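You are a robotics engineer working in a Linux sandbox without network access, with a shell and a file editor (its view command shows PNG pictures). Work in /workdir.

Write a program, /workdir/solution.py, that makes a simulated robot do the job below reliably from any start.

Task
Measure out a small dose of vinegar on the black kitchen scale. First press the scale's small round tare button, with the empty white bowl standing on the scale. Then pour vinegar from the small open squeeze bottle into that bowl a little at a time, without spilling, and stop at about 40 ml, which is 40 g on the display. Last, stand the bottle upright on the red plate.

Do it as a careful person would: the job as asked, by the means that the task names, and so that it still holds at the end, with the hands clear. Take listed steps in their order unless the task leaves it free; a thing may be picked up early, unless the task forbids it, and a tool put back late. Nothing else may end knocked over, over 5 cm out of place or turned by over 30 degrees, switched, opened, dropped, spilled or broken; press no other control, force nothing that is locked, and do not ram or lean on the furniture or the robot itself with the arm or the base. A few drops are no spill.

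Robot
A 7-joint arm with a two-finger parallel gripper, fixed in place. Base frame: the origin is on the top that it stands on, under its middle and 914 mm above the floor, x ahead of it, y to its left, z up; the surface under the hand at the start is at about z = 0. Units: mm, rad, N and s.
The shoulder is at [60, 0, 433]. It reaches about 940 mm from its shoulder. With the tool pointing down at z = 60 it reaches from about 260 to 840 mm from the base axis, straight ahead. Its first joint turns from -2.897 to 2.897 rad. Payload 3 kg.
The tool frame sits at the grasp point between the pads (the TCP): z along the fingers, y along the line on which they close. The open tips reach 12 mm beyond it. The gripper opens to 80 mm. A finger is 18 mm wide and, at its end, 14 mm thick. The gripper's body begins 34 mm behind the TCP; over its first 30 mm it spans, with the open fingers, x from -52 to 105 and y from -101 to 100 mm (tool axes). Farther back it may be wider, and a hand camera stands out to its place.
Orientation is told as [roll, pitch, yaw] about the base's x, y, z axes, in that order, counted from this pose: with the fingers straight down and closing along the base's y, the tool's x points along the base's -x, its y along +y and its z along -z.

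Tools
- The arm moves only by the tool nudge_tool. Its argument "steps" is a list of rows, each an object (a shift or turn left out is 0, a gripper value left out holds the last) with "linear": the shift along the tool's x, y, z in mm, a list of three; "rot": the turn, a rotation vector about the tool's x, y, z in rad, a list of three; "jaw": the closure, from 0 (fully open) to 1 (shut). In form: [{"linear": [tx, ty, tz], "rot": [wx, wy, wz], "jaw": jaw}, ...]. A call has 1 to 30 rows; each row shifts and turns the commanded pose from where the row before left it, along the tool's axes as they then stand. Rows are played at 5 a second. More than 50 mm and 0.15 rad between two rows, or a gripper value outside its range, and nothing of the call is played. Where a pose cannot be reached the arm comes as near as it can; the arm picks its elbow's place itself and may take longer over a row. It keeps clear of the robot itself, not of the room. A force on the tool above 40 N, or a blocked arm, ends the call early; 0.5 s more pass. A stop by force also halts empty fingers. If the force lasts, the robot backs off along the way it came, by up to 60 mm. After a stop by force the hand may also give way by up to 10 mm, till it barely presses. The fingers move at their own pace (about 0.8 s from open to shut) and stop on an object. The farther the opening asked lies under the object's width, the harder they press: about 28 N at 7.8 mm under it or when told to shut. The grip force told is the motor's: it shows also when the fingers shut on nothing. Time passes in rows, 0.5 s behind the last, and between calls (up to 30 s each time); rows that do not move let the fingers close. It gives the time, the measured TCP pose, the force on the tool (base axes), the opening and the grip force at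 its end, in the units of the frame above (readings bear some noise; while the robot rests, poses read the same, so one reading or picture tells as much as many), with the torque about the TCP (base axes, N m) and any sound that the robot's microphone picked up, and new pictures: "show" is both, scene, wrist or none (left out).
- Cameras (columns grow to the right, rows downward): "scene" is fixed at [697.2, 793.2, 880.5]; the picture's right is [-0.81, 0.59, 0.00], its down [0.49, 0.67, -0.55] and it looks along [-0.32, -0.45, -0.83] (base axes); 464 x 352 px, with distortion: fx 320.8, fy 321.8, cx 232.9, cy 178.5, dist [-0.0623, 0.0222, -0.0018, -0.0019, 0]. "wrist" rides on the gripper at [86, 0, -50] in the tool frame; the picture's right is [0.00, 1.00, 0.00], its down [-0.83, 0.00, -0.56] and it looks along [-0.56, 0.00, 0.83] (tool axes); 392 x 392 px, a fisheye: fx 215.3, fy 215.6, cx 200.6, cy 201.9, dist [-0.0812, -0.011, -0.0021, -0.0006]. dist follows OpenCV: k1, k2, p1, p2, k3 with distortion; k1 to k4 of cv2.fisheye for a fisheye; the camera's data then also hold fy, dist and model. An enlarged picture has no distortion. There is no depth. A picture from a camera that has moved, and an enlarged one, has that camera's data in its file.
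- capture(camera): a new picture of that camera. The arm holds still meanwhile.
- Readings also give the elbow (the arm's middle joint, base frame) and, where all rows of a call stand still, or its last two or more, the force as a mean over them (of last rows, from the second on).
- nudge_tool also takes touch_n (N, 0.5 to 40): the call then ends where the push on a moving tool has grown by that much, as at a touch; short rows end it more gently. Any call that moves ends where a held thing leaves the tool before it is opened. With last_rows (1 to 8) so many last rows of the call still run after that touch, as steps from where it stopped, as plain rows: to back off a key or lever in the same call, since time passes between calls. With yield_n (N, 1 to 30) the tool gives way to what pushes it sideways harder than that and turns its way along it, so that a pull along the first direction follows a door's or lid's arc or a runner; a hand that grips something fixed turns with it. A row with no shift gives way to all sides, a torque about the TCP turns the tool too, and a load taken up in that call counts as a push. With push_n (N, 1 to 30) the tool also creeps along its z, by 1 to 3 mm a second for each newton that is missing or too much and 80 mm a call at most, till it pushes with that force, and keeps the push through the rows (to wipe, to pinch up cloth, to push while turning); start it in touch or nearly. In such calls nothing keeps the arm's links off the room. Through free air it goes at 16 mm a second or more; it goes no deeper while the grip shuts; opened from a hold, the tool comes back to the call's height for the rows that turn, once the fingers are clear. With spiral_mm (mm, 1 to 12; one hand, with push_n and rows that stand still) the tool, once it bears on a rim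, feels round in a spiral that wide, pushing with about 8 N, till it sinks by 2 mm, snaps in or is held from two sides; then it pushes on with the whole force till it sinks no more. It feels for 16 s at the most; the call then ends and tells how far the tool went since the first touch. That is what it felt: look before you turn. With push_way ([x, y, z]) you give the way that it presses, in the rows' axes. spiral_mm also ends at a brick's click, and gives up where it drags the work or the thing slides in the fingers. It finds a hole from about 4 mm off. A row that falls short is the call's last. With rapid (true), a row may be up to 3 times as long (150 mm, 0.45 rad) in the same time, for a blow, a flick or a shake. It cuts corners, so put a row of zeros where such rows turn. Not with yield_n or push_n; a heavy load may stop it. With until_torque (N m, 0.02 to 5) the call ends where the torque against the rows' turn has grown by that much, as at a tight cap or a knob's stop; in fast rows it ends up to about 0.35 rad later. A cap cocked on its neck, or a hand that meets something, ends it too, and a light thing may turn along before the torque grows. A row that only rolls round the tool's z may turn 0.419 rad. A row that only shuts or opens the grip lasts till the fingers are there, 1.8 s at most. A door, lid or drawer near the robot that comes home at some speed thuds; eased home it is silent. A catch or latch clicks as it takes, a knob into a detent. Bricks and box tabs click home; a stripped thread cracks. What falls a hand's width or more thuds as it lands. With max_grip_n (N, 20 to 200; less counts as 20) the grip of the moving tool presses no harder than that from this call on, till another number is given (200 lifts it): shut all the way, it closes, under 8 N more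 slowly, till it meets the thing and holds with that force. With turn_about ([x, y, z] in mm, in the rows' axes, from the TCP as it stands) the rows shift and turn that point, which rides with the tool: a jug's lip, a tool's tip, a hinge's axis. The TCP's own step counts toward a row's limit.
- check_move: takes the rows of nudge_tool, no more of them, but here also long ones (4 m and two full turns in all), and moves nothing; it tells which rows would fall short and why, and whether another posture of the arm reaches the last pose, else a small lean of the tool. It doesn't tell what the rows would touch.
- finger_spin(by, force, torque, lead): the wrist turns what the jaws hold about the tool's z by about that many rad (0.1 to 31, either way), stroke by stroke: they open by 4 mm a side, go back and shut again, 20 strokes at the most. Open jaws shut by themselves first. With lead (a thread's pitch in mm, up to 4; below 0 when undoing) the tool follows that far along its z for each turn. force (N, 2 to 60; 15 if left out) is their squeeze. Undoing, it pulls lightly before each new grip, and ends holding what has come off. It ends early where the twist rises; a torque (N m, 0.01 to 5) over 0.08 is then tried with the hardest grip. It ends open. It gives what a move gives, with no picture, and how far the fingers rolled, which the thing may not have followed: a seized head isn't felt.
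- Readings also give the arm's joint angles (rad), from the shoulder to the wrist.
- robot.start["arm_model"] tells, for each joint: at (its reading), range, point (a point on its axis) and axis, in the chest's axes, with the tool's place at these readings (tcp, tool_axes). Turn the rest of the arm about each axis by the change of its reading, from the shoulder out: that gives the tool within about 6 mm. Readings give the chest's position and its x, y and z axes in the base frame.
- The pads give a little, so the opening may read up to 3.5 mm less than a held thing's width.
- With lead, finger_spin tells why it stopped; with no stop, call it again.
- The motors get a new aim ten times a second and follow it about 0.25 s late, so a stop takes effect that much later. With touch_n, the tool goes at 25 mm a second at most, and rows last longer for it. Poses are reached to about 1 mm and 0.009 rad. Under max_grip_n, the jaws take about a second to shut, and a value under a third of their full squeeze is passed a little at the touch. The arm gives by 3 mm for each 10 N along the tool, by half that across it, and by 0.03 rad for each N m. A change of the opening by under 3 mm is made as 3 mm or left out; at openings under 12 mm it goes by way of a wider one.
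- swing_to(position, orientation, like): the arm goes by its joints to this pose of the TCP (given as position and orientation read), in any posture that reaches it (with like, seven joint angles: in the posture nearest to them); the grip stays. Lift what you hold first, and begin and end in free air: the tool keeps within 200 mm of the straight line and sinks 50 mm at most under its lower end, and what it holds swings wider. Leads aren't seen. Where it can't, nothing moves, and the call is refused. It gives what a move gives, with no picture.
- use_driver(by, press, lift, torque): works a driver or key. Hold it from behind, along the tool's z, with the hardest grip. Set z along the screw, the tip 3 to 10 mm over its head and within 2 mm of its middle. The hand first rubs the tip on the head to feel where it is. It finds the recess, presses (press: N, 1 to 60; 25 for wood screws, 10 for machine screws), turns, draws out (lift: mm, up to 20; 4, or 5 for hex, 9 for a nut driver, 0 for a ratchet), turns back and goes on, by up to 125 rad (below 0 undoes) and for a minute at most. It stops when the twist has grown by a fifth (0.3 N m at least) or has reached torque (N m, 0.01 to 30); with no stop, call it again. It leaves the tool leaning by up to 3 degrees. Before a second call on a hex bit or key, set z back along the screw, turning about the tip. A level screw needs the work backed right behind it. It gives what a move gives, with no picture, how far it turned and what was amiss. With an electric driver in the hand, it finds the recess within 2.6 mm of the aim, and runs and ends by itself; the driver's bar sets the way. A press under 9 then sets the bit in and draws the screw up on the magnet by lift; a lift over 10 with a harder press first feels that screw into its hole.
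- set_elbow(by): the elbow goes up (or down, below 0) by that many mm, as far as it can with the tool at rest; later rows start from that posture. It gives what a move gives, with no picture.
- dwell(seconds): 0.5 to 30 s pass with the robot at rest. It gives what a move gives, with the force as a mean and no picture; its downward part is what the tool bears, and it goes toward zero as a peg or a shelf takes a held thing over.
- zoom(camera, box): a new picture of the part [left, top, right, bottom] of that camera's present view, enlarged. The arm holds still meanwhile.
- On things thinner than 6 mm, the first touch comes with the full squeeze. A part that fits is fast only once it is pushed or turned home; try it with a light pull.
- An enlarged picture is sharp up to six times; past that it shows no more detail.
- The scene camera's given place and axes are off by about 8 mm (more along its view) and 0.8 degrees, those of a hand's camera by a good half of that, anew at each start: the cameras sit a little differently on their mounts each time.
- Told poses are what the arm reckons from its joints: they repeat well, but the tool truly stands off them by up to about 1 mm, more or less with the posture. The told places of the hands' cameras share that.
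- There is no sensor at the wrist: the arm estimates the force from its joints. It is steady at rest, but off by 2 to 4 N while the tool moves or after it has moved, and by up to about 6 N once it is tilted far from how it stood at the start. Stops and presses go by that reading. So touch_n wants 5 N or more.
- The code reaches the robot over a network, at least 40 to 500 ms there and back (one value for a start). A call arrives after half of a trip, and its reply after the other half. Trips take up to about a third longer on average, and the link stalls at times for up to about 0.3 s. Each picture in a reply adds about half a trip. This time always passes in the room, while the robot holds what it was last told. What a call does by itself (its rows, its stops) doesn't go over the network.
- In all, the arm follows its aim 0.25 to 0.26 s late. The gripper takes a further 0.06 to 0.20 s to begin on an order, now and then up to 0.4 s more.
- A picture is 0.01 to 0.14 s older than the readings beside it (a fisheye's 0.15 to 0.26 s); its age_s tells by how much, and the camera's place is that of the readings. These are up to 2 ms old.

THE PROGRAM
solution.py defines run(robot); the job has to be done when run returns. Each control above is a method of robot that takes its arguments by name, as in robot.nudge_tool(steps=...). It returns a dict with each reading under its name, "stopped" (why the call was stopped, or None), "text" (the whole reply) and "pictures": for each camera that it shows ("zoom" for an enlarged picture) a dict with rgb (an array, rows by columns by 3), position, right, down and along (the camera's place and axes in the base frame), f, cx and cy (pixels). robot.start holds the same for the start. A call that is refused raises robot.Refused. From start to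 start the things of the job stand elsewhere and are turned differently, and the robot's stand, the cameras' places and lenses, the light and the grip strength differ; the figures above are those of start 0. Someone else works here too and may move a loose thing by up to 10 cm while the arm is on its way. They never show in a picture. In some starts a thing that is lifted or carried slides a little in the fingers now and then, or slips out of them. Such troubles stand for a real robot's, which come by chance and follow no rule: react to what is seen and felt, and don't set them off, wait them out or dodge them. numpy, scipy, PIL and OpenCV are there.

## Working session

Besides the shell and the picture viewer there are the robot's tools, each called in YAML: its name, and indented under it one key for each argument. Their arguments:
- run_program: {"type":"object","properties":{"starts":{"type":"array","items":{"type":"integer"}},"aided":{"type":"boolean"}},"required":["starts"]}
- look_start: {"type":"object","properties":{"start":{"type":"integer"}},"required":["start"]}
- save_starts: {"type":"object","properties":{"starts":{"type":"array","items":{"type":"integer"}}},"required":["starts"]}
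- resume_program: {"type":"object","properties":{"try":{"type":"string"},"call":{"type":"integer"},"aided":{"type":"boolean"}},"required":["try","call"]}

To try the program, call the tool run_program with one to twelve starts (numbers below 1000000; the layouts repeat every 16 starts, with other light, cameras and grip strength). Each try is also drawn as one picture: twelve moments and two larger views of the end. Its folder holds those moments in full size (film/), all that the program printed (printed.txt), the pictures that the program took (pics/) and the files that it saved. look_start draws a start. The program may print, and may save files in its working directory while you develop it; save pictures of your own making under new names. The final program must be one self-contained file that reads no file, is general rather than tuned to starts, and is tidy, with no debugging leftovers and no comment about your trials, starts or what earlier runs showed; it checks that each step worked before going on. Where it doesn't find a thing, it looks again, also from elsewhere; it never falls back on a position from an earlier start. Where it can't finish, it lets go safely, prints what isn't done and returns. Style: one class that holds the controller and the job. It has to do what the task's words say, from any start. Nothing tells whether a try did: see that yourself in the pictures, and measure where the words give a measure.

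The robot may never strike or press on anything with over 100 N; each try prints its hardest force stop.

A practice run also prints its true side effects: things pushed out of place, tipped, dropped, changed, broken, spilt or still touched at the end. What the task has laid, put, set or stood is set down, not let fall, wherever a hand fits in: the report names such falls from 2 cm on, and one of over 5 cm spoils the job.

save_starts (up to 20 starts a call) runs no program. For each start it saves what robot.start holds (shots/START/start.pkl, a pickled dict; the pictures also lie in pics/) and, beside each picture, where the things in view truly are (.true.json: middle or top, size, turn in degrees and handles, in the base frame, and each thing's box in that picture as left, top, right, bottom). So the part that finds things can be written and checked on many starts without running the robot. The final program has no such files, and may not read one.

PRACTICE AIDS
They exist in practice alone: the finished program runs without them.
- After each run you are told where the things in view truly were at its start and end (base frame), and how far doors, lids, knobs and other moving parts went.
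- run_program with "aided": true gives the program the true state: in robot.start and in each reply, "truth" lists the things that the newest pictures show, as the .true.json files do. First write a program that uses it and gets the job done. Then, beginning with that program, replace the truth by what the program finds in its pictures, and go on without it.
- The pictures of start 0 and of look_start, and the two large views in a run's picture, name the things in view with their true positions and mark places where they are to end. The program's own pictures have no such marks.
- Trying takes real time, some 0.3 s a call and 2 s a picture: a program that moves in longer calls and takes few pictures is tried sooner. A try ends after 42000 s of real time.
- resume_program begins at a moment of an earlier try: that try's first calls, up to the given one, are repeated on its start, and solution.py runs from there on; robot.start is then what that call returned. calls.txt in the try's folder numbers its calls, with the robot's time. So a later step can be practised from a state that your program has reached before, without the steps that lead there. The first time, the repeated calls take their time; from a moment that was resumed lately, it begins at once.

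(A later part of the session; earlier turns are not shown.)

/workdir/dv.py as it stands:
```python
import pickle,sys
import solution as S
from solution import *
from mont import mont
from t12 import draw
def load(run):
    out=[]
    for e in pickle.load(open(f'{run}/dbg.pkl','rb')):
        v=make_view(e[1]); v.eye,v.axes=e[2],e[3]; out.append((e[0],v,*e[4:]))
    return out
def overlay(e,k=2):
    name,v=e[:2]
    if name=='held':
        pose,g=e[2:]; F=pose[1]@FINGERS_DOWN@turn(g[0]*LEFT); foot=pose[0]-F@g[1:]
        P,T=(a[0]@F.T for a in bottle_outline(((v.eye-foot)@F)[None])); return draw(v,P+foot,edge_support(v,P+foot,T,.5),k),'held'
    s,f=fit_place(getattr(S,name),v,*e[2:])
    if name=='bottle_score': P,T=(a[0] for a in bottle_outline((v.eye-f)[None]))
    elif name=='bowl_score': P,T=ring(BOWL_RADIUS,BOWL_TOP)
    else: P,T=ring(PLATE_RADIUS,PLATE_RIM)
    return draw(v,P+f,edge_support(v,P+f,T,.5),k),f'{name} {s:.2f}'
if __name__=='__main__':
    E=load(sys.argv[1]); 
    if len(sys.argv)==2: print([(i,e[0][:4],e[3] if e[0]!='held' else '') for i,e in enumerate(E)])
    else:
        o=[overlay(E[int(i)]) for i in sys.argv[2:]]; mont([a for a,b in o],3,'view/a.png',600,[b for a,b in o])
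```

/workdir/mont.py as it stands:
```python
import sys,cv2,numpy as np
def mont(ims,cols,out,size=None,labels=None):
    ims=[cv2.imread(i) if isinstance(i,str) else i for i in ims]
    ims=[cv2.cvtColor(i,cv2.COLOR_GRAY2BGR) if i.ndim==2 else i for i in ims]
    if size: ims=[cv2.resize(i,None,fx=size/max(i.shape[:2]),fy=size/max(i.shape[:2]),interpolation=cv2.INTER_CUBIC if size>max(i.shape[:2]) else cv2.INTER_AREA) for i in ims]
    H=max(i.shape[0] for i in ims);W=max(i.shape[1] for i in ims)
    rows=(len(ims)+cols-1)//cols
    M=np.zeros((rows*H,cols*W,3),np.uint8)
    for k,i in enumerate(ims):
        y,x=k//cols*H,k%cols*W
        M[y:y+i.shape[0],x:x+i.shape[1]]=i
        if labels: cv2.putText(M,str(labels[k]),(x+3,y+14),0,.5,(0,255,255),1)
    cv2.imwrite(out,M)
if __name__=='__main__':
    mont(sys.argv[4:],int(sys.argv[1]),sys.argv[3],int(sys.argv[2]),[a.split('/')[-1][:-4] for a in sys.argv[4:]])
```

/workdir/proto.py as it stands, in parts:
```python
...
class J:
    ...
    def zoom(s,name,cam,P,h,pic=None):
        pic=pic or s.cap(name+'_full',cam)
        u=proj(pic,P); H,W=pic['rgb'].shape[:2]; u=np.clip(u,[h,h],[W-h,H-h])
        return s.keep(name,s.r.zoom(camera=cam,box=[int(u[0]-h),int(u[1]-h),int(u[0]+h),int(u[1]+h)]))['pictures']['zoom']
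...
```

run_program:
  starts: [1,2,3,4]
  aided: true

```text
start 1: the program ran to its end; ended at 380 s after 336 calls; force stops 0; side effects: none; picture: runs/010_start1/film.png
truly, at the start (base frame, mm): kitchen scale tare button middle [631.0, 628.0, 19.0], slid to -0.0 (shut 0.0, open 2.0); vinegar squeeze bottle middle [384.0, 456.0, 58.0], turned -170.0 degrees; small white bowl middle [517.0, 655.0, 46.0], turned 45.0 degrees; red side plate middle [113.0, 352.0, 14.0], turned -170.0 degrees; kitchen tongs middle [-140.0, 524.0, 98.0], turned 45.0 degrees; kitchen tongs arm middle [-162.0, 537.0, 98.0], turned to -0.0 degrees (shut 0.0, open 7.0); chicken cutlet middle [-231.0, 604.0, 75.0]; upper sheet pan middle [-285.0, 507.0, 79.0], turned 45.0 degrees; lower sheet pan middle [-285.0, 507.0, 72.0], turned 45.0 degrees; chicken cutlet middle [-298.0, 524.0, 74.0]; walnut chopping board middle [-192.0, 617.0, 29.0], turned 46.0 degrees; chicken cutlet middle [-319.0, 402.0, 74.0]; chicken cutlet middle [-382.0, 478.0, 75.0]
truly, at the end (base frame, mm): kitchen scale tare button middle [631.0, 628.0, 19.0], slid to -0.0 (shut 0.0, open 2.0); vinegar squeeze bottle middle [114.0, 353.0, 63.0], turned -139.0 degrees; small white bowl middle [517.0, 655.0, 46.0], turned 45.0 degrees; red side plate middle [113.0, 352.0, 14.0], turned -170.0 degrees
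truly, parts that move: kitchen scale tare button slides from 0 (shut) to 2 (open) mm: -0 at the start, -0 to 1.6 on the way, -0 at the end; kitchen tongs arm turns from 0 (shut) to 7 (open) degrees: -0 at the start, -0 to -0 on the way, -0 at the end; dial turns from 0 (shut) to 355 (open) degrees: 0 at the start, 0 to 0 on the way, 0 at the end; pan unit top drawer slides from 0 (shut) to 460 (open) mm: 0 at the start, 0 to 0 on the way, 0 at the end; induction plate heat dial turns from 210 (shut) to 0 (open) degrees: 210 at the start, 210 to 210 on the way, 210 at the end
5, 0.443, 0.906, 2.311, -0.162, 0.555, -1.44] [-1.6, 0.1, -1.5]
DBG bottle wrist 30 0.32 [384.4 455.    0. ]
DBG bottle wrist 30 0.34 [384.2 454.9   0. ]
DBG bottle wrist 30 0.32 [384.6 454.1   0. ]
DBG bottle wrist 30 0.29 [384.5 454.6   0. ]
DBG bottle wrist 30 0.33 [384.2 454.9   0. ]
DBG bottle wrist 30 0.32 [384.5 454.8   0. ]
DBG bottle wrist 30 0.34 [384.9 454.    0. ]
DBG bottle wrist 30 0.32 [384.2 454.5   0. ]
DBG bottle wrist 3 0.38 [382. 459.   0.]
DBG grip 70 48.3 27.4
DBG held 0.38 [ 48.8 -11.4   0.   77. ] 48.3 92.7
   DBG truth [-5.8  0.2 82.2] 0 0.1
DBG bowl 0.54 [519.61 654.05   0.  ]
DBG held 0.39 [53.6 -8.4 -0.4 78.1] 48.3 98.5
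   DBG truth [-6.1 -0.  81.3] 1 1.0
DBG move [552. 640. 179.] 2.0 0.2  [0.314, 1.504, 1.019, 0.869, -0.112, 1.018, -1.635] [-0.5, -0.2, -1.7]
DBG held 0.44 [45.8 -6.1  0.4 86.4] 47.8 110.3
   DBG truth [-6.2 -0.2 81.5] 38 37.3
DBG held 0.44 [45.8 -5.4  0.4 84.1] 47.8 191.2
   DBG truth [-5.9 -0.  81.6] 75 75.4
DBG held 0.43 [48.8 -7.2  0.4 83. ] 47.8 210.5
   DBG truth [-6.6 -0.3 82. ] 76 76.1
DBG held 0.41 [49.9 -6.9  0.  82.6] 47.8 232.9
   DBG truth [-6.4  0.4 81.3] 80 80.0
DBG move [563. 638. 124.] 1.8 0.1  [1.239, 1.206, -0.517, 1.239, -1.18, 0.187, -0.305] [0.4, -0.6, -1.1]
DBG held 0.44 [48.4 -8.   0.4 83.4] 47.2 289.2
   DBG truth [-7.5 -0.  81.5] 82 82.0
DBG sight plate 0.99 [118. 353.   0.]
DBG held 0.42 [40.9 -8.8  0.  84.9] 47.2 359.5
   DBG truth [-12.8   0.   84.2] 10 2.1
DBG sight plate 0.74 [116. 352.   0.]
DBG held 0.48 [42.  -9.1  0.  85.6] 47.2 364.8
   DBG truth [-12.6  -0.   84.5] 1 6.8
DBG move [124. 348.  80.] 11.5 0.3 stopped in row 11: the force on the tool changed b [-0.066, 0.955, 0.796, 2.761, -0.312, -0.04, -1.707] [-1.3, -2.6, -0.4]
DBG set down [-0.5  0.3  1.5]
DBG bottle wrist 30 0.48 [114.1 352.4   5. ]
DBG sight plate 0.87 [118. 350.   0.]
Done: 40 g are in the bowl and the bottle stands on the plate.
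DBG pours 83.5/3 83.5/7 83.5/8 [6] 82.0/6 82.0/6 84.4/10 84.4/12 84.4/13 84.4/14 [14] 82.9/12 82.9/12 84.9/12 84.9/12 86.9/17 86.9/20 86.9/20 88.4/22 [23] 80.9/23 80.9/23 82.1/23 82.1/23 83.3/23 83.3/23 84.5/23 84.5/23 85.7/23 85.7/23 86.9/23 86.9/23 88.1/23 88.1/23 89.4/23 89.4/23 90.6/23 90.6/24 90.6/25 90.6/25 91.6/25 91.6/26 91.6/26 92.6/26 92.6/28 92.6/28 93.5/29 93.5/33 [34] 92.0/34 92.0/34 92.5/34 92.5/34 93.0/34 93.0/34 93.5/34 93.5/34 94.0/34 94.0/34 94.5/34 94.5/34 95.0/34 95.0/34 95.5/34 95.5/34 96.0/34 96.0/35 96.0/35 96.5/35 96.5/35 97.0/36 97.0/38 97.0/38 97.5/39 [40]

start 2: the program ran to its end; ended at 61 s after 49 calls; force stops 0; side effects: none; picture: runs/010_start2/film.png
truly, at the start (base frame, mm): kitchen scale tare button middle [667.0, 593.0, 19.0], slid to -0.0 (shut 0.0, open 2.0); vinegar squeeze bottle middle [634.0, 429.0, 58.0], turned 146.0 degrees; small white bowl middle [552.0, 620.0, 46.0], turned 45.0 degrees; red side plate middle [325.0, 251.0, 14.0], turned 106.0 degrees
truly, at the end (base frame, mm): kitchen scale tare button middle [667.0, 593.0, 19.0], slid to -0.0 (shut 0.0, open 2.0); vinegar squeeze bottle middle [634.0, 429.0, 58.0], turned 146.0 degrees; small white bowl middle [552.0, 620.0, 46.0], turned 45.0 degrees; red side plate middle [325.0, 251.0, 14.0], turned 106.0 degrees; kitchen scale middle [566.0, 608.0, 9.0], turned 49.0 degrees; dial middle [361.0, 686.0, 48.0], turned to 0.0 degrees (shut 0.0, open 355.0); kitchen timer middle [361.0, 686.0, 17.0], turned 35.0 degrees; nozzle cap middle [566.0, 848.0, 23.0], turned 45.0 degrees
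truly, parts that move: kitchen scale tare button slides from 0 (shut) to 2 (open) mm: -0 at the start, -0 to -0 on the way, -0 at the end; dial turns from 0 (shut) to 355 (open) degrees: 0 at the start, 0 to 0 on the way, 0 at the end
DBG plate [328. 260.   0.] [0.98]
DBG bottle scene 24 0.27 [ 276.5 -367.8    0. ]
DBG bottle scene 24 0.37 [640.  437.8   0. ]
DBG bottle scene 24 0.18 [ -40.9 -226.5    0. ]
DBG bottle scene 24 0.22 [387.6 697.5   0. ]
DBG bottle scene 24 0.21 [562.8 637.    0. ]
DBG scale 0.36 0.21 [0.55, 0.23] [540. 612.   0.] [630.4 549.1   0. ] 48.2
DBG display 0.25 [630. 557.   0.] 49.0
Trouble: the display is not where it was seen
DBG plate [328. 260.   0.] [0.97]
DBG scale 0.36 0.22 [0.55, 0.23] [540. 612.   0.] [630.9 549.6   0. ] 49.2
DBG display 0.25 [629.4 556.    0. ] 47.0
Trouble: the display is not where it was seen
DBG plate [328. 260.   0.] [0.97]
DBG scale 0.36 0.21 [0.55, 0.25] [540. 612.   0.] [630.9 549.5   0. ] 48.4
DBG display 0.24 [627.6 553.6   0. ] 51.3
Trouble: the display is not where it was seen
DBG plate [328. 260.   0.] [0.97]
DBG scale 0.36 0.2 [0.53, 0.19] [540. 612.   0.] [630.9 549.6   0. ] 48.2
DBG display 0.23 [630.9 555.2   0. ] 49.0
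Trouble: the display is not where it was seen
Not done: tare the scale; pour 40 g of vinegar; stand the bottle on the plate
DBG pours

start 3: the program ran to its end; ended at 379 s after 448 calls; force stops 0; side effects: none; picture: runs/010_start3/film.png
truly, at the start (base frame, mm): kitchen scale tare button middle [631.0, 628.0, 19.0], slid to -0.0 (shut 0.0, open 2.0); vinegar squeeze bottle middle [453.0, 344.0, 58.0], turned -42.0 degrees; small white bowl middle [517.0, 655.0, 46.0], turned 45.0 degrees; red side plate middle [241.0, 439.0, 14.0], turned 68.0 degrees
truly, at the end (base frame, mm): kitchen scale tare button middle [631.0, 628.0, 19.0], slid to -0.0 (shut 0.0, open 2.0); vinegar squeeze bottle middle [240.0, 446.0, 63.0], turned -16.0 degrees; small white bowl middle [517.0, 655.0, 46.0], turned 45.0 degrees; red side plate middle [241.0, 439.0, 14.0], turned 68.0 degrees; dial middle [325.0, 721.0, 48.0], turned to 0.0 degrees (shut 0.0, open 355.0); kitchen scale middle [530.0, 643.0, 9.0], turned 49.0 degrees; kitchen timer middle [325.0, 721.0, 17.0], turned 35.0 degrees
truly, parts that move: kitchen scale tare button slides from 0 (shut) to 2 (open) mm: -0 at the start, -0 to 1.8 on the way, -0 at the end; dial turns from 0 (shut) to 355 (open) degrees: 0 at the start, 0 to 0 on the way, 0 at the end; pan unit top drawer slides from 0 (shut) to 460 (open) mm: 0 at the start, 0 to 0 on the way, 0 at the end; induction plate heat dial turns from 210 (shut) to 0 (open) degrees: 210 at the start, 210 to 210 on the way, 210 at the end; kitchen tongs arm turns from 0 (shut) to 7 (open) degrees: -0 at the start, -0 to -0 on the way, -0 at the end
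rist 30 0.32 [454.2 344.5   0. ]
DBG bottle wrist 3 0.29 [452.4 349.4   0. ]
DBG grip 70 48.9 30.0
DBG held 0.46 [45.4 -5.4  1.1 86.4] 48.9 67.2
   DBG truth [-4.6 -0.5 82.9] 0 0.3
DBG bowl 0.55 [517.83 654.82   0.  ]
DBG held 0.49 [47.2 -6.9  1.1 86.4] 48.9 73.2
   DBG truth [-5.  -0.6 84.2] 0 0.1
DBG held 0.51 [48.4 -6.5  1.5 85.6] 48.9 82.8
   DBG truth [-4.2  0.  84.6] 42 41.7
DBG held 0.51 [48.4 -8.   0.4 86. ] 48.9 152.6
   DBG truth [-4.6 -0.5 84.5] 74 74.2
DBG held 0.52 [48.  -7.6  0.8 86.4] 48.7 176.2
   DBG truth [-4.2 -0.4 83.8] 75 75.3
DBG held 0.54 [48.4 -8.4  0.8 86. ] 48.7 197.9
   DBG truth [-4.5  0.1 83.6] 77 77.3
DBG move [562. 639. 124.] 1.8 0.2  [1.361, 1.265, -0.675, 1.297, -0.716, 0.115, -0.574] [0.1, 1.4, 0.0]
DBG held 0.54 [48.4 -7.6  0.4 86.4] 48.7 226.3
   DBG truth [-4.5 -0.5 83.6] 79 79.7
DBG held 0.51 [50.2 -9.1  0.4 85.6] 48.5 264.7
   DBG truth [-4.  -0.3 83.9] 81 81.4
DBG sight plate 0.89 [244. 438.   0.]
DBG held 0.54 [46.9 -6.5  1.1 84.5] 48.5 361.7
   DBG truth [-4.8  0.4 84.7] 3 2.2
DBG sight plate 0.52 [238. 448.   0.]
DBG held 0.52 [45.  -4.6  1.1 86.4] 48.5 366.2
   DBG truth [-4.5 -0.3 83.7] 3 2.2
DBG move [241. 444.  81.] 8.8 0.1 stopped in row 11: the force on the tool changed b [-0.08, 1.072, 0.892, 2.419, 0.007, 0.117, -1.838] [3.9, 2.3, -0.6]
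DBG set down [ 0.1  0.8 -1.3]
DBG bottle wrist 30 0.47 [240.2 446.9   5. ]
DBG sight plate 0.87 [246. 437.   0.]
Done: 39 g are in the bowl and the bottle stands on the plate.
DBG pours 84.5/6 84.5/7 84.5/7 84.5/8 [8] 83.0/6 83.0/6 85.4/9 85.4/11 85.4/12 85.4/13 85.4/14 85.4/15 85.4/16 [14] 83.9/14 83.9/14 85.8/15 85.8/17 85.8/18 85.8/19 85.8/19 85.8/19 87.3/20 87.3/21 87.3/22 [21] 85.8/21 85.8/21 87.1/21 87.1/21 87.1/22 87.1/22 87.1/22 88.4/23 88.4/24 88.4/25 88.4/25 88.4/25 89.5/26 89.5/27 89.5/28 89.5/29 [29] 88.0/29 88.0/29 88.8/29 88.8/30 88.8/31 88.8/31 88.8/31 89.4/31 89.4/32 89.4/33 89.4/33 89.9/33 89.9/33 89.9/33 90.4/33 90.4/34 90.4/34 90.4/34 90.9/34 90.9/35 90.9/36 90.9/36 91.4/36 91.4/37 [37] 83.9/37 83.9/37 84.4/37 84.4/37 84.4/37 84.9/37 84.9/37 84.9/37 85.4/37 85.4/37 85.9/37 85.9/37 85.9/37 86.4/37 86.4/37 86.9/37 86.9/37 86.9/37 87.4/37 87.4/37 87.4/37 87.9/37 87.9/37 88.4/37 88.4/37 88.4/37 88.9/37 88.9/37 88.9/37 89.4/37 89.4/37 89.9/37 89.9/37 90.4/37 90.4/37 90.4/37 90.9/37 90.9/37 90.9/37 91.4/37 91.4/37 91.4/37 91.9/37 91.9/37 92.4/37 92.4/37 92.4/37 92.9/37 92.9/37 92.9/37 93.4/37 93.4/38 93.4/38 93.4/38 93.9/38 93.9/38 93.9/38 94.4/38 94.4/39 [39]

start 4: the program ran to its end; ended at 363 s after 367 calls; force stops 0; side effects: none; picture: runs/010_start4/film.png
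truly, at the start (base frame, mm): kitchen scale tare button middle [561.0, 558.0, 19.0], slid to -0.0 (shut 0.0, open 2.0); vinegar squeeze bottle middle [347.0, 273.0, 58.0], turned -37.0 degrees; small white bowl middle [446.0, 584.0, 46.0], turned 45.0 degrees; red side plate middle [64.0, 329.0, 14.0], turned 109.0 degrees; dial middle [255.0, 650.0, 48.0], turned to 0.0 degrees (shut 0.0, open 355.0); kitchen timer middle [255.0, 650.0, 17.0], turned 35.0 degrees; lid middle [152.0, 803.0, 264.0], turned 45.0 degrees; frying oil bottle middle [152.0, 803.0, 134.0], turned 45.0 degrees; kitchen scale middle [460.0, 573.0, 9.0], turned 49.0 degrees
truly, at the end (base frame, mm): kitchen scale tare button middle [561.0, 558.0, 19.0], slid to -0.0 (shut 0.0, open 2.0); vinegar squeeze bottle middle [346.0, 272.0, 58.0], turned -31.0 degrees; small white bowl middle [446.0, 584.0, 46.0], turned 45.0 degrees; red side plate middle [64.0, 329.0, 14.0], turned 109.0 degrees; kitchen scale middle [460.0, 573.0, 9.0], turned 49.0 degrees; dial middle [255.0, 650.0, 48.0], turned to 0.0 degrees (shut 0.0, open 355.0); kitchen timer middle [255.0, 650.0, 17.0], turned 35.0 degrees
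truly, parts that move: kitchen scale tare button slides from 0 (shut) to 2 (open) mm: -0 at the start, -0 to 1.1 on the way, -0 at the end; dial turns from 0 (shut) to 355 (open) degrees: 0 at the start, 0 to 0 on the way, 0 at the end; pan unit top drawer slides from 0 (shut) to 460 (open) mm: 0 at the start, 0 to 0 on the way, 0 at the end; induction plate heat dial turns from 210 (shut) to 0 (open) degrees: 210 at the start, 210 to 210 on the way, 210 at the end; kitchen tongs arm turns from 0 (shut) to 7 (open) degrees: -0 at the start, -0 to -0 on the way, -0 at the end
6 [ 54. 337.   0.]
DBG sight plate 0.83 [ 65. 332.   0.]
DBG sight plate 0.88 [ 69. 332.   0.]
DBG held 0.4 [52.9 -8.4  1.1 87.5] 47.2 283.1
   DBG truth [-5.1 -0.2 87.7] 1 2.7
DBG sight plate 0.43 [ 52. 338.   0.]
Trouble: the plate does not stay in its place
DBG sight plate 0.81 [ 68. 332.   0.]
DBG sight plate 0.87 [ 69. 332.   0.]
DBG held 0.41 [53.2 -7.6  1.1 86.8] 47.2 291.6
   DBG truth [-4.2 -0.3 88.4] 1 2.8
DBG sight plate 0.43 [ 51. 337.   0.]
DBG sight plate 0.81 [ 68. 333.   0.]
DBG sight plate 0.87 [ 69. 331.   0.]
DBG held 0.42 [54.  -8.4  1.1 86.4] 47.2 300.1
   DBG truth [-4.6  0.2 88. ] 1 2.7
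DBG sight plate 0.44 [ 52. 337.   0.]
DBG sight plate 0.8 [ 66. 329.   0.]
Trouble: the plate does not stay in its place
DBG sight plate 0.87 [ 70. 332.   0.]
DBG held 0.44 [54.  -8.8  1.1 86.4] 47.2 308.5
   DBG truth [-5.  -0.1 87.9] 1 2.6
DBG sight plate 0.47 [ 53. 339.   0.]
DBG sight plate 0.8 [ 67. 329.   0.]
DBG sight plate 0.87 [ 70. 330.   0.]
DBG held 0.41 [53.6 -8.4  1.5 86.8] 47.2 316.9
   DBG truth [-4.  -0.4 88.1] 2 2.7
DBG sight plate 0.46 [ 53. 337.   0.]
DBG sight plate 0.8 [ 70. 332.   0.]
DBG sight plate 0.87 [ 70. 332.   0.]
DBG held 0.38 [51.8 -7.6  1.1 87.9] 47.2 325.4
   DBG truth [-4.6  0.3 87.6] 1 3.0
DBG sight plate 0.45 [ 53. 340.   0.]
Trouble: the plate does not stay in its place
DBG sight plate 0.82 [ 67. 330.   0.]
DBG sight plate 0.87 [ 69. 332.   0.]
DBG held 0.43 [54.  -8.8  1.1 86.4] 47.2 334.2
   DBG truth [-5.2  0.1 87.6] 1 2.8
DBG sight plate 0.42 [ 51. 339.   0.]
DBG sight plate 0.81 [ 66. 331.   0.]
DBG sight plate 0.88 [ 68. 332.   0.]
DBG held 0.4 [54.4 -9.1  1.1 86.4] 47.2 343.0
   DBG truth [-4.7 -0.4 87.9] 2 2.7
DBG sight plate 0.46 [ 49. 341.   0.]
DBG sight plate 0.74 [ 66. 334.   0.]
Trouble: the plate does not stay in its place
DBG move [350. 265.  76.] 10.9 0.1 stopped in row 11: the force on the tool changed b [-0.667, 1.005, 0.915, 2.562, 0.66, 0.246, -2.564] [-1.9, 2.2, 2.0]
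DBG set down [-0.1  0.1  0.9]
Not done: stand the bottle on the plate
DBG pours 87.0/4 87.0/9 [9] 85.5/11 85.5/12 85.5/12 87.5/13 87.5/16 87.5/17 [17] 86.0/15 86.0/15 87.8/15 87.8/17 87.8/15 89.6/18 89.6/22 89.6/23 89.6/25 [24] 88.1/24 88.1/24 89.2/24 89.2/25 89.2/25 90.3/25 90.3/26 90.3/26 91.3/27 91.3/29 91.3/30 91.3/31 91.3/31 91.9/31 91.9/31 92.6/31 92.6/33 [34] 91.1/34 91.1/34 91.6/34 91.6/34 92.1/34 92.1/34 92.1/34 92.6/34 92.6/34 93.1/34 93.1/35 93.1/35 93.6/35 93.6/36 93.6/36 94.1/36 94.1/37 94.1/37 94.6/37 94.6/39 [39]
```

```bash
cd /workdir && cat > t15.py <<'E'
from dv import *
import json,glob
def pic(f):
    j=json.load(open(f[:-4]+'.json')); j['rgb']=cv2.imread(f)[:,:,::-1]; j['position']=np.array(j['position']); return j
if __name__=='__main__':
    print(open('runs/010_start2/calls.txt').read()[:900])
    Z=sorted(glob.glob('runs/010_start2/pics/*zoom.png')); ims=[cv2.imread(Z[5])]; print(json.load(open(Z[5][:-4]+'.json')))
    E=load('runs/010_start4'); P=[e for e in E if e[0]=='plate_score']
    ims+=[overlay(P[k])[0] for k in (1,2)]
    mont(ims,3,'view/a.png',600)
    Z=sorted(glob.glob('runs/010_start4/pics/*zoom.png')); print(len(Z))
    mont(Z[56:92],9,'view/b.png',200,[z[-12:-9] for z in Z[56:92]])
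E
python3 t15.py; head -30 runs/010_start1/printed.txt
```

```text
1 0.1 s capture
2 0.4 s capture
3 0.7 s capture
4 1.4 s capture
5 2.7 s zoom
6 3.0 s zoom
7 3.3 s zoom
8 3.6 s zoom
9 4.0 s zoom
10 4.3 s capture
11 9.2 s nudge_tool
12 9.4 s capture
13 11.7 s nudge_tool
14 11.9 s zoom
15 13.5 s nudge_tool
16 15.4 s nudge_tool
17 15.6 s capture
18 16.2 s capture
19 19.4 s nudge_tool
20 19.6 s capture
21 20.3 s capture
22 24.1 s nudge_tool
23 24.2 s capture
24 26.5 s nudge_tool
25 26.7 s zoom
26 28.4 s nudge_tool
27 30.3 s nudge_tool
28 30.4 s capture
29 31.2 s capture
30 34.4 s nudge_tool
31 34.7 s capture
32 35.3 s capture
33 39.2 s nudge_tool
34 39.4 s capture
35 41.7 s nudge_tool
36 41.9 s zoom
37 43.5 s nudge_tool
38 45.5 s nudge_tool
39 45.7 s capture
40 46.3 s capture
41 49.5 s nudge_tool
42 49.7 s capture
43 50.4 s capture
44 54.3 s nudge_tool
45 54.4 s capture
46 56.8 s nudge_tool
47 56.9 s zoom
48 58.5 s nudge_tool
49 60.4 s nudge_tool

{'position': [529.5, 452.1, 227.4], 'right': [-0.6955, 0.7185, -0.0011], 'down': [0.5955, 0.5772, 0.5587], 'along': [0.4021, 0.3879, -0.8293], 'f': 740.5, 'cx': 200.0, 'cy': 203.3, 'age_s': 0.178}
122
DBG plate [120. 360.   0.] [0.99]
DBG bottle scene 24 0.42 [384.1 461.5   0. ]
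DBG scale 0.36 0.25 [0.65, 0.21] [516. 652.   0.] [596.4 586.    0. ] 48.4
DBG display 0.64 [594.9 586.    0. ] 49.1
DBG display 0.7 [596.8 583.7   0. ] 49.8
DBG display 0.66 [598.3 584.9   0. ] 49.8
DBG calib [ -1.6   -1.33   0.71  -0.02   0.03   0.06 596.79 585.8   49.56] 0.24 0.41
DBG bowl 0.5 [520.61 652.55   0.  ]
DBG bottle wrist 30 0.35 [384.5 454.4   0. ]
DBG bottle wrist 30 0.32 [384.2 455.    0. ]
DBG room -50 163
DBG before tare 135 [597.2 584.7   0. ] 49.6
DBG move [639. 582.  32.] 4.6 0.5 stopped in row 15: the force on the tool changed b [0.663, 1.536, 0.4, 0.702, -1.107, 0.759, -1.897] [-0.2, -1.4, 1.2]
DBG press [ 0.5  0.2 -2.7] click [-0.2, -1.4, 1.2]
DBG move [639. 582. 169.] 1.8 0.3  [0.585, 1.157, 0.424, 1.079, -1.079, 0.824, -1.854] [-1.9, -2.1, -2.1]
The scale is tared.
DBG bottle wrist 30 0.32 [383.9 454.6   0. ]
DBG bottle wrist 30 0.35 [384.4 454.2   0. ]
DBG plate 0.93 [127. 348.   0.]
DBG bottle wrist 30 0.35 [384.4 453.9   0. ]
DBG bottle wrist 30 0.3 [384.5 453.9   0. ]
DBG move [458. 346. 229.] 1.8 0.3  [-0.265, 0.443, 0.906, 2.311, -0.162, 0.555, -1.44] [-1.6, 0.1, -1.5]
DBG bottle wrist 30 0.32 [384.4 455.    0. ]
DBG bottle wrist 30 0.34 [384.2 454.9   0. ]
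DBG bottle wrist 30 0.32 [384.6 454.1   0. ]
DBG bottle wrist 30 0.29 [384.5 454.6   0. ]
DBG bottle wrist 30 0.33 [384.2 454.9   0. ]
DBG bottle wrist 30 0.32 [384.5 454.8   0. ]
DBG bottle wrist 30 0.34 [384.9 454.    0. ]
DBG bottle wrist 30 0.32 [384.2 454.5   0. ]
```

View /workdir/view/a.png

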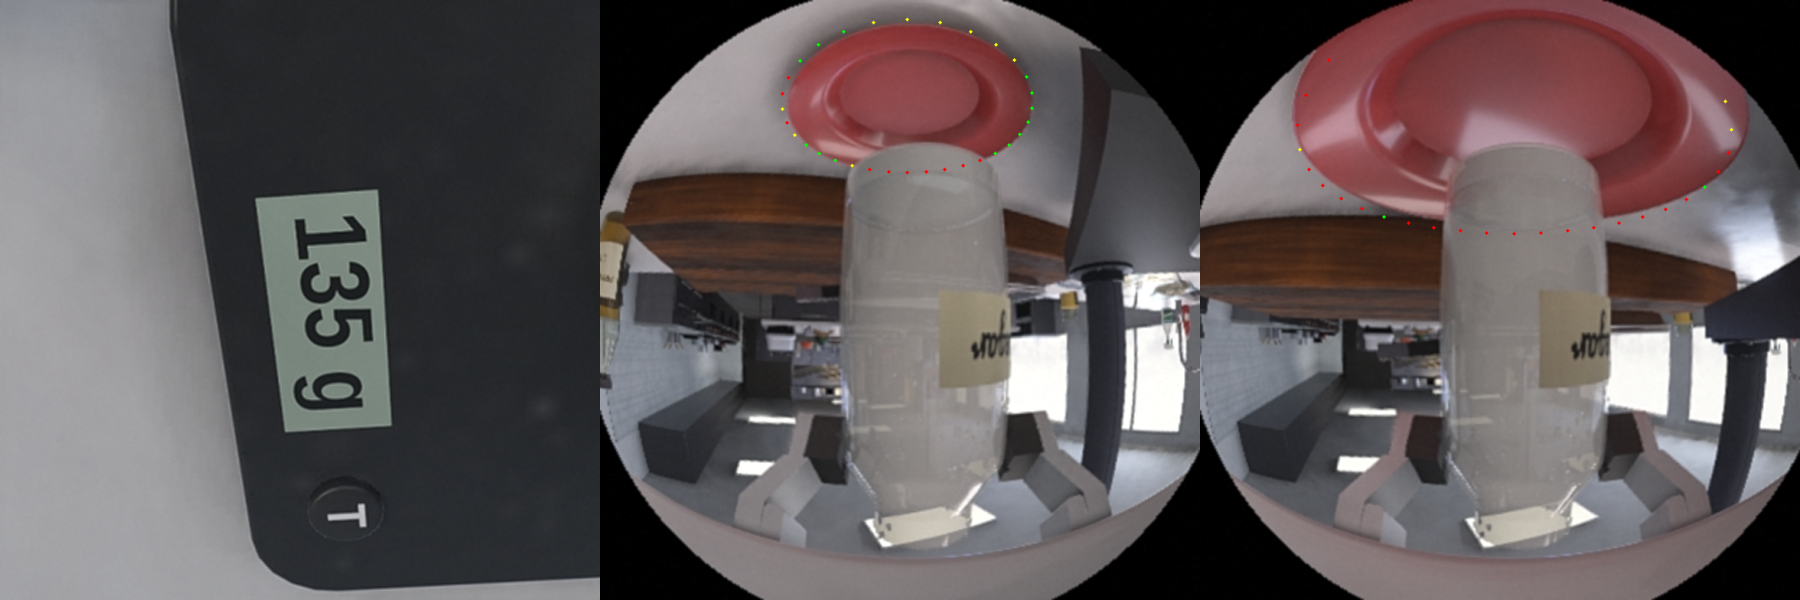

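View /workdir/view/b.png

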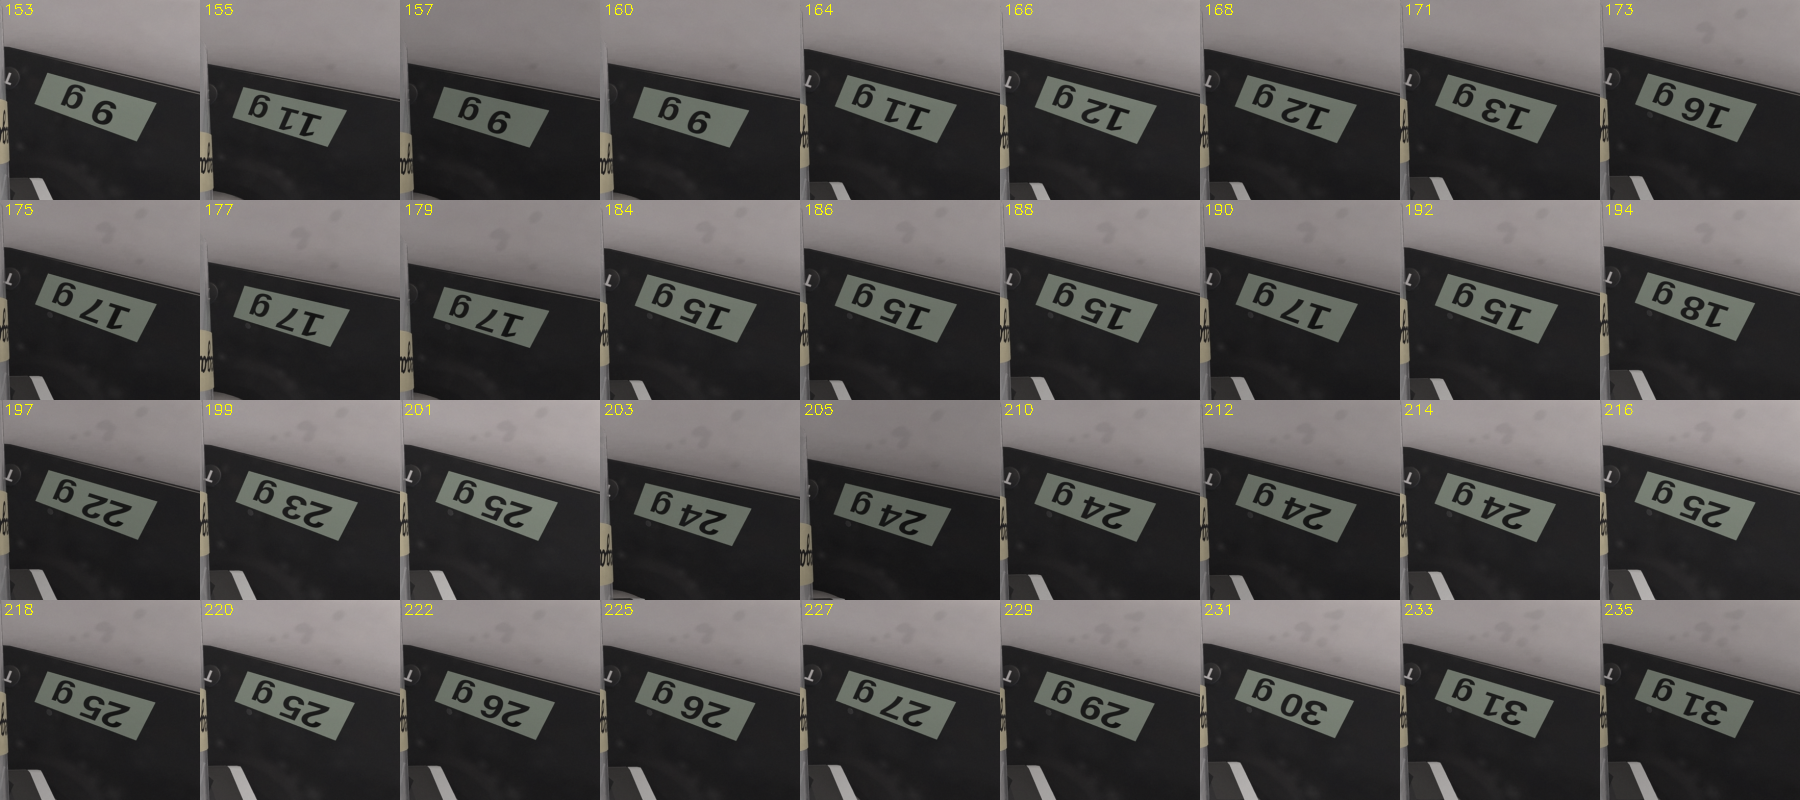

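```bash
cd /workdir && ls runs/010_start4/film; python3 - <<'E'
import glob,cv2
from mont import mont
W=sorted(glob.glob('runs/010_start4/pics/*wrist.png')); print([w[-13:-10] for w in W])
ims=[W[k] for k in (9,10,11,12,13)]+[sorted(glob.glob('runs/010_start4/pics/*zoom.png'))[-1]]
mont(ims,3,'view/a.png',640,[i[-13:] for i in ims])
E
```

```text
00_0s.png
01_4s.png
02_30s.png
03_53s.png
04_82s.png
05_104s.png
06_131s.png
07_167s.png
08_209s.png
09_245s.png
10_307s.png
11_363s.png
['000', '002', '012', '022', '039', '050', '053', '054', '061', '161', '180', '206', '249', '306', '307', '309', '312', '316', '317', '319', '322', '325', '326', '328', '332', '335', '336', '338', '341', '344', '345', '347', '351', '354', '355', '357', '360', '363', '364', '366', '370', '373', '374', '376', '379', '382', '383', '385', '389', '392', '393', '395', '398']
```

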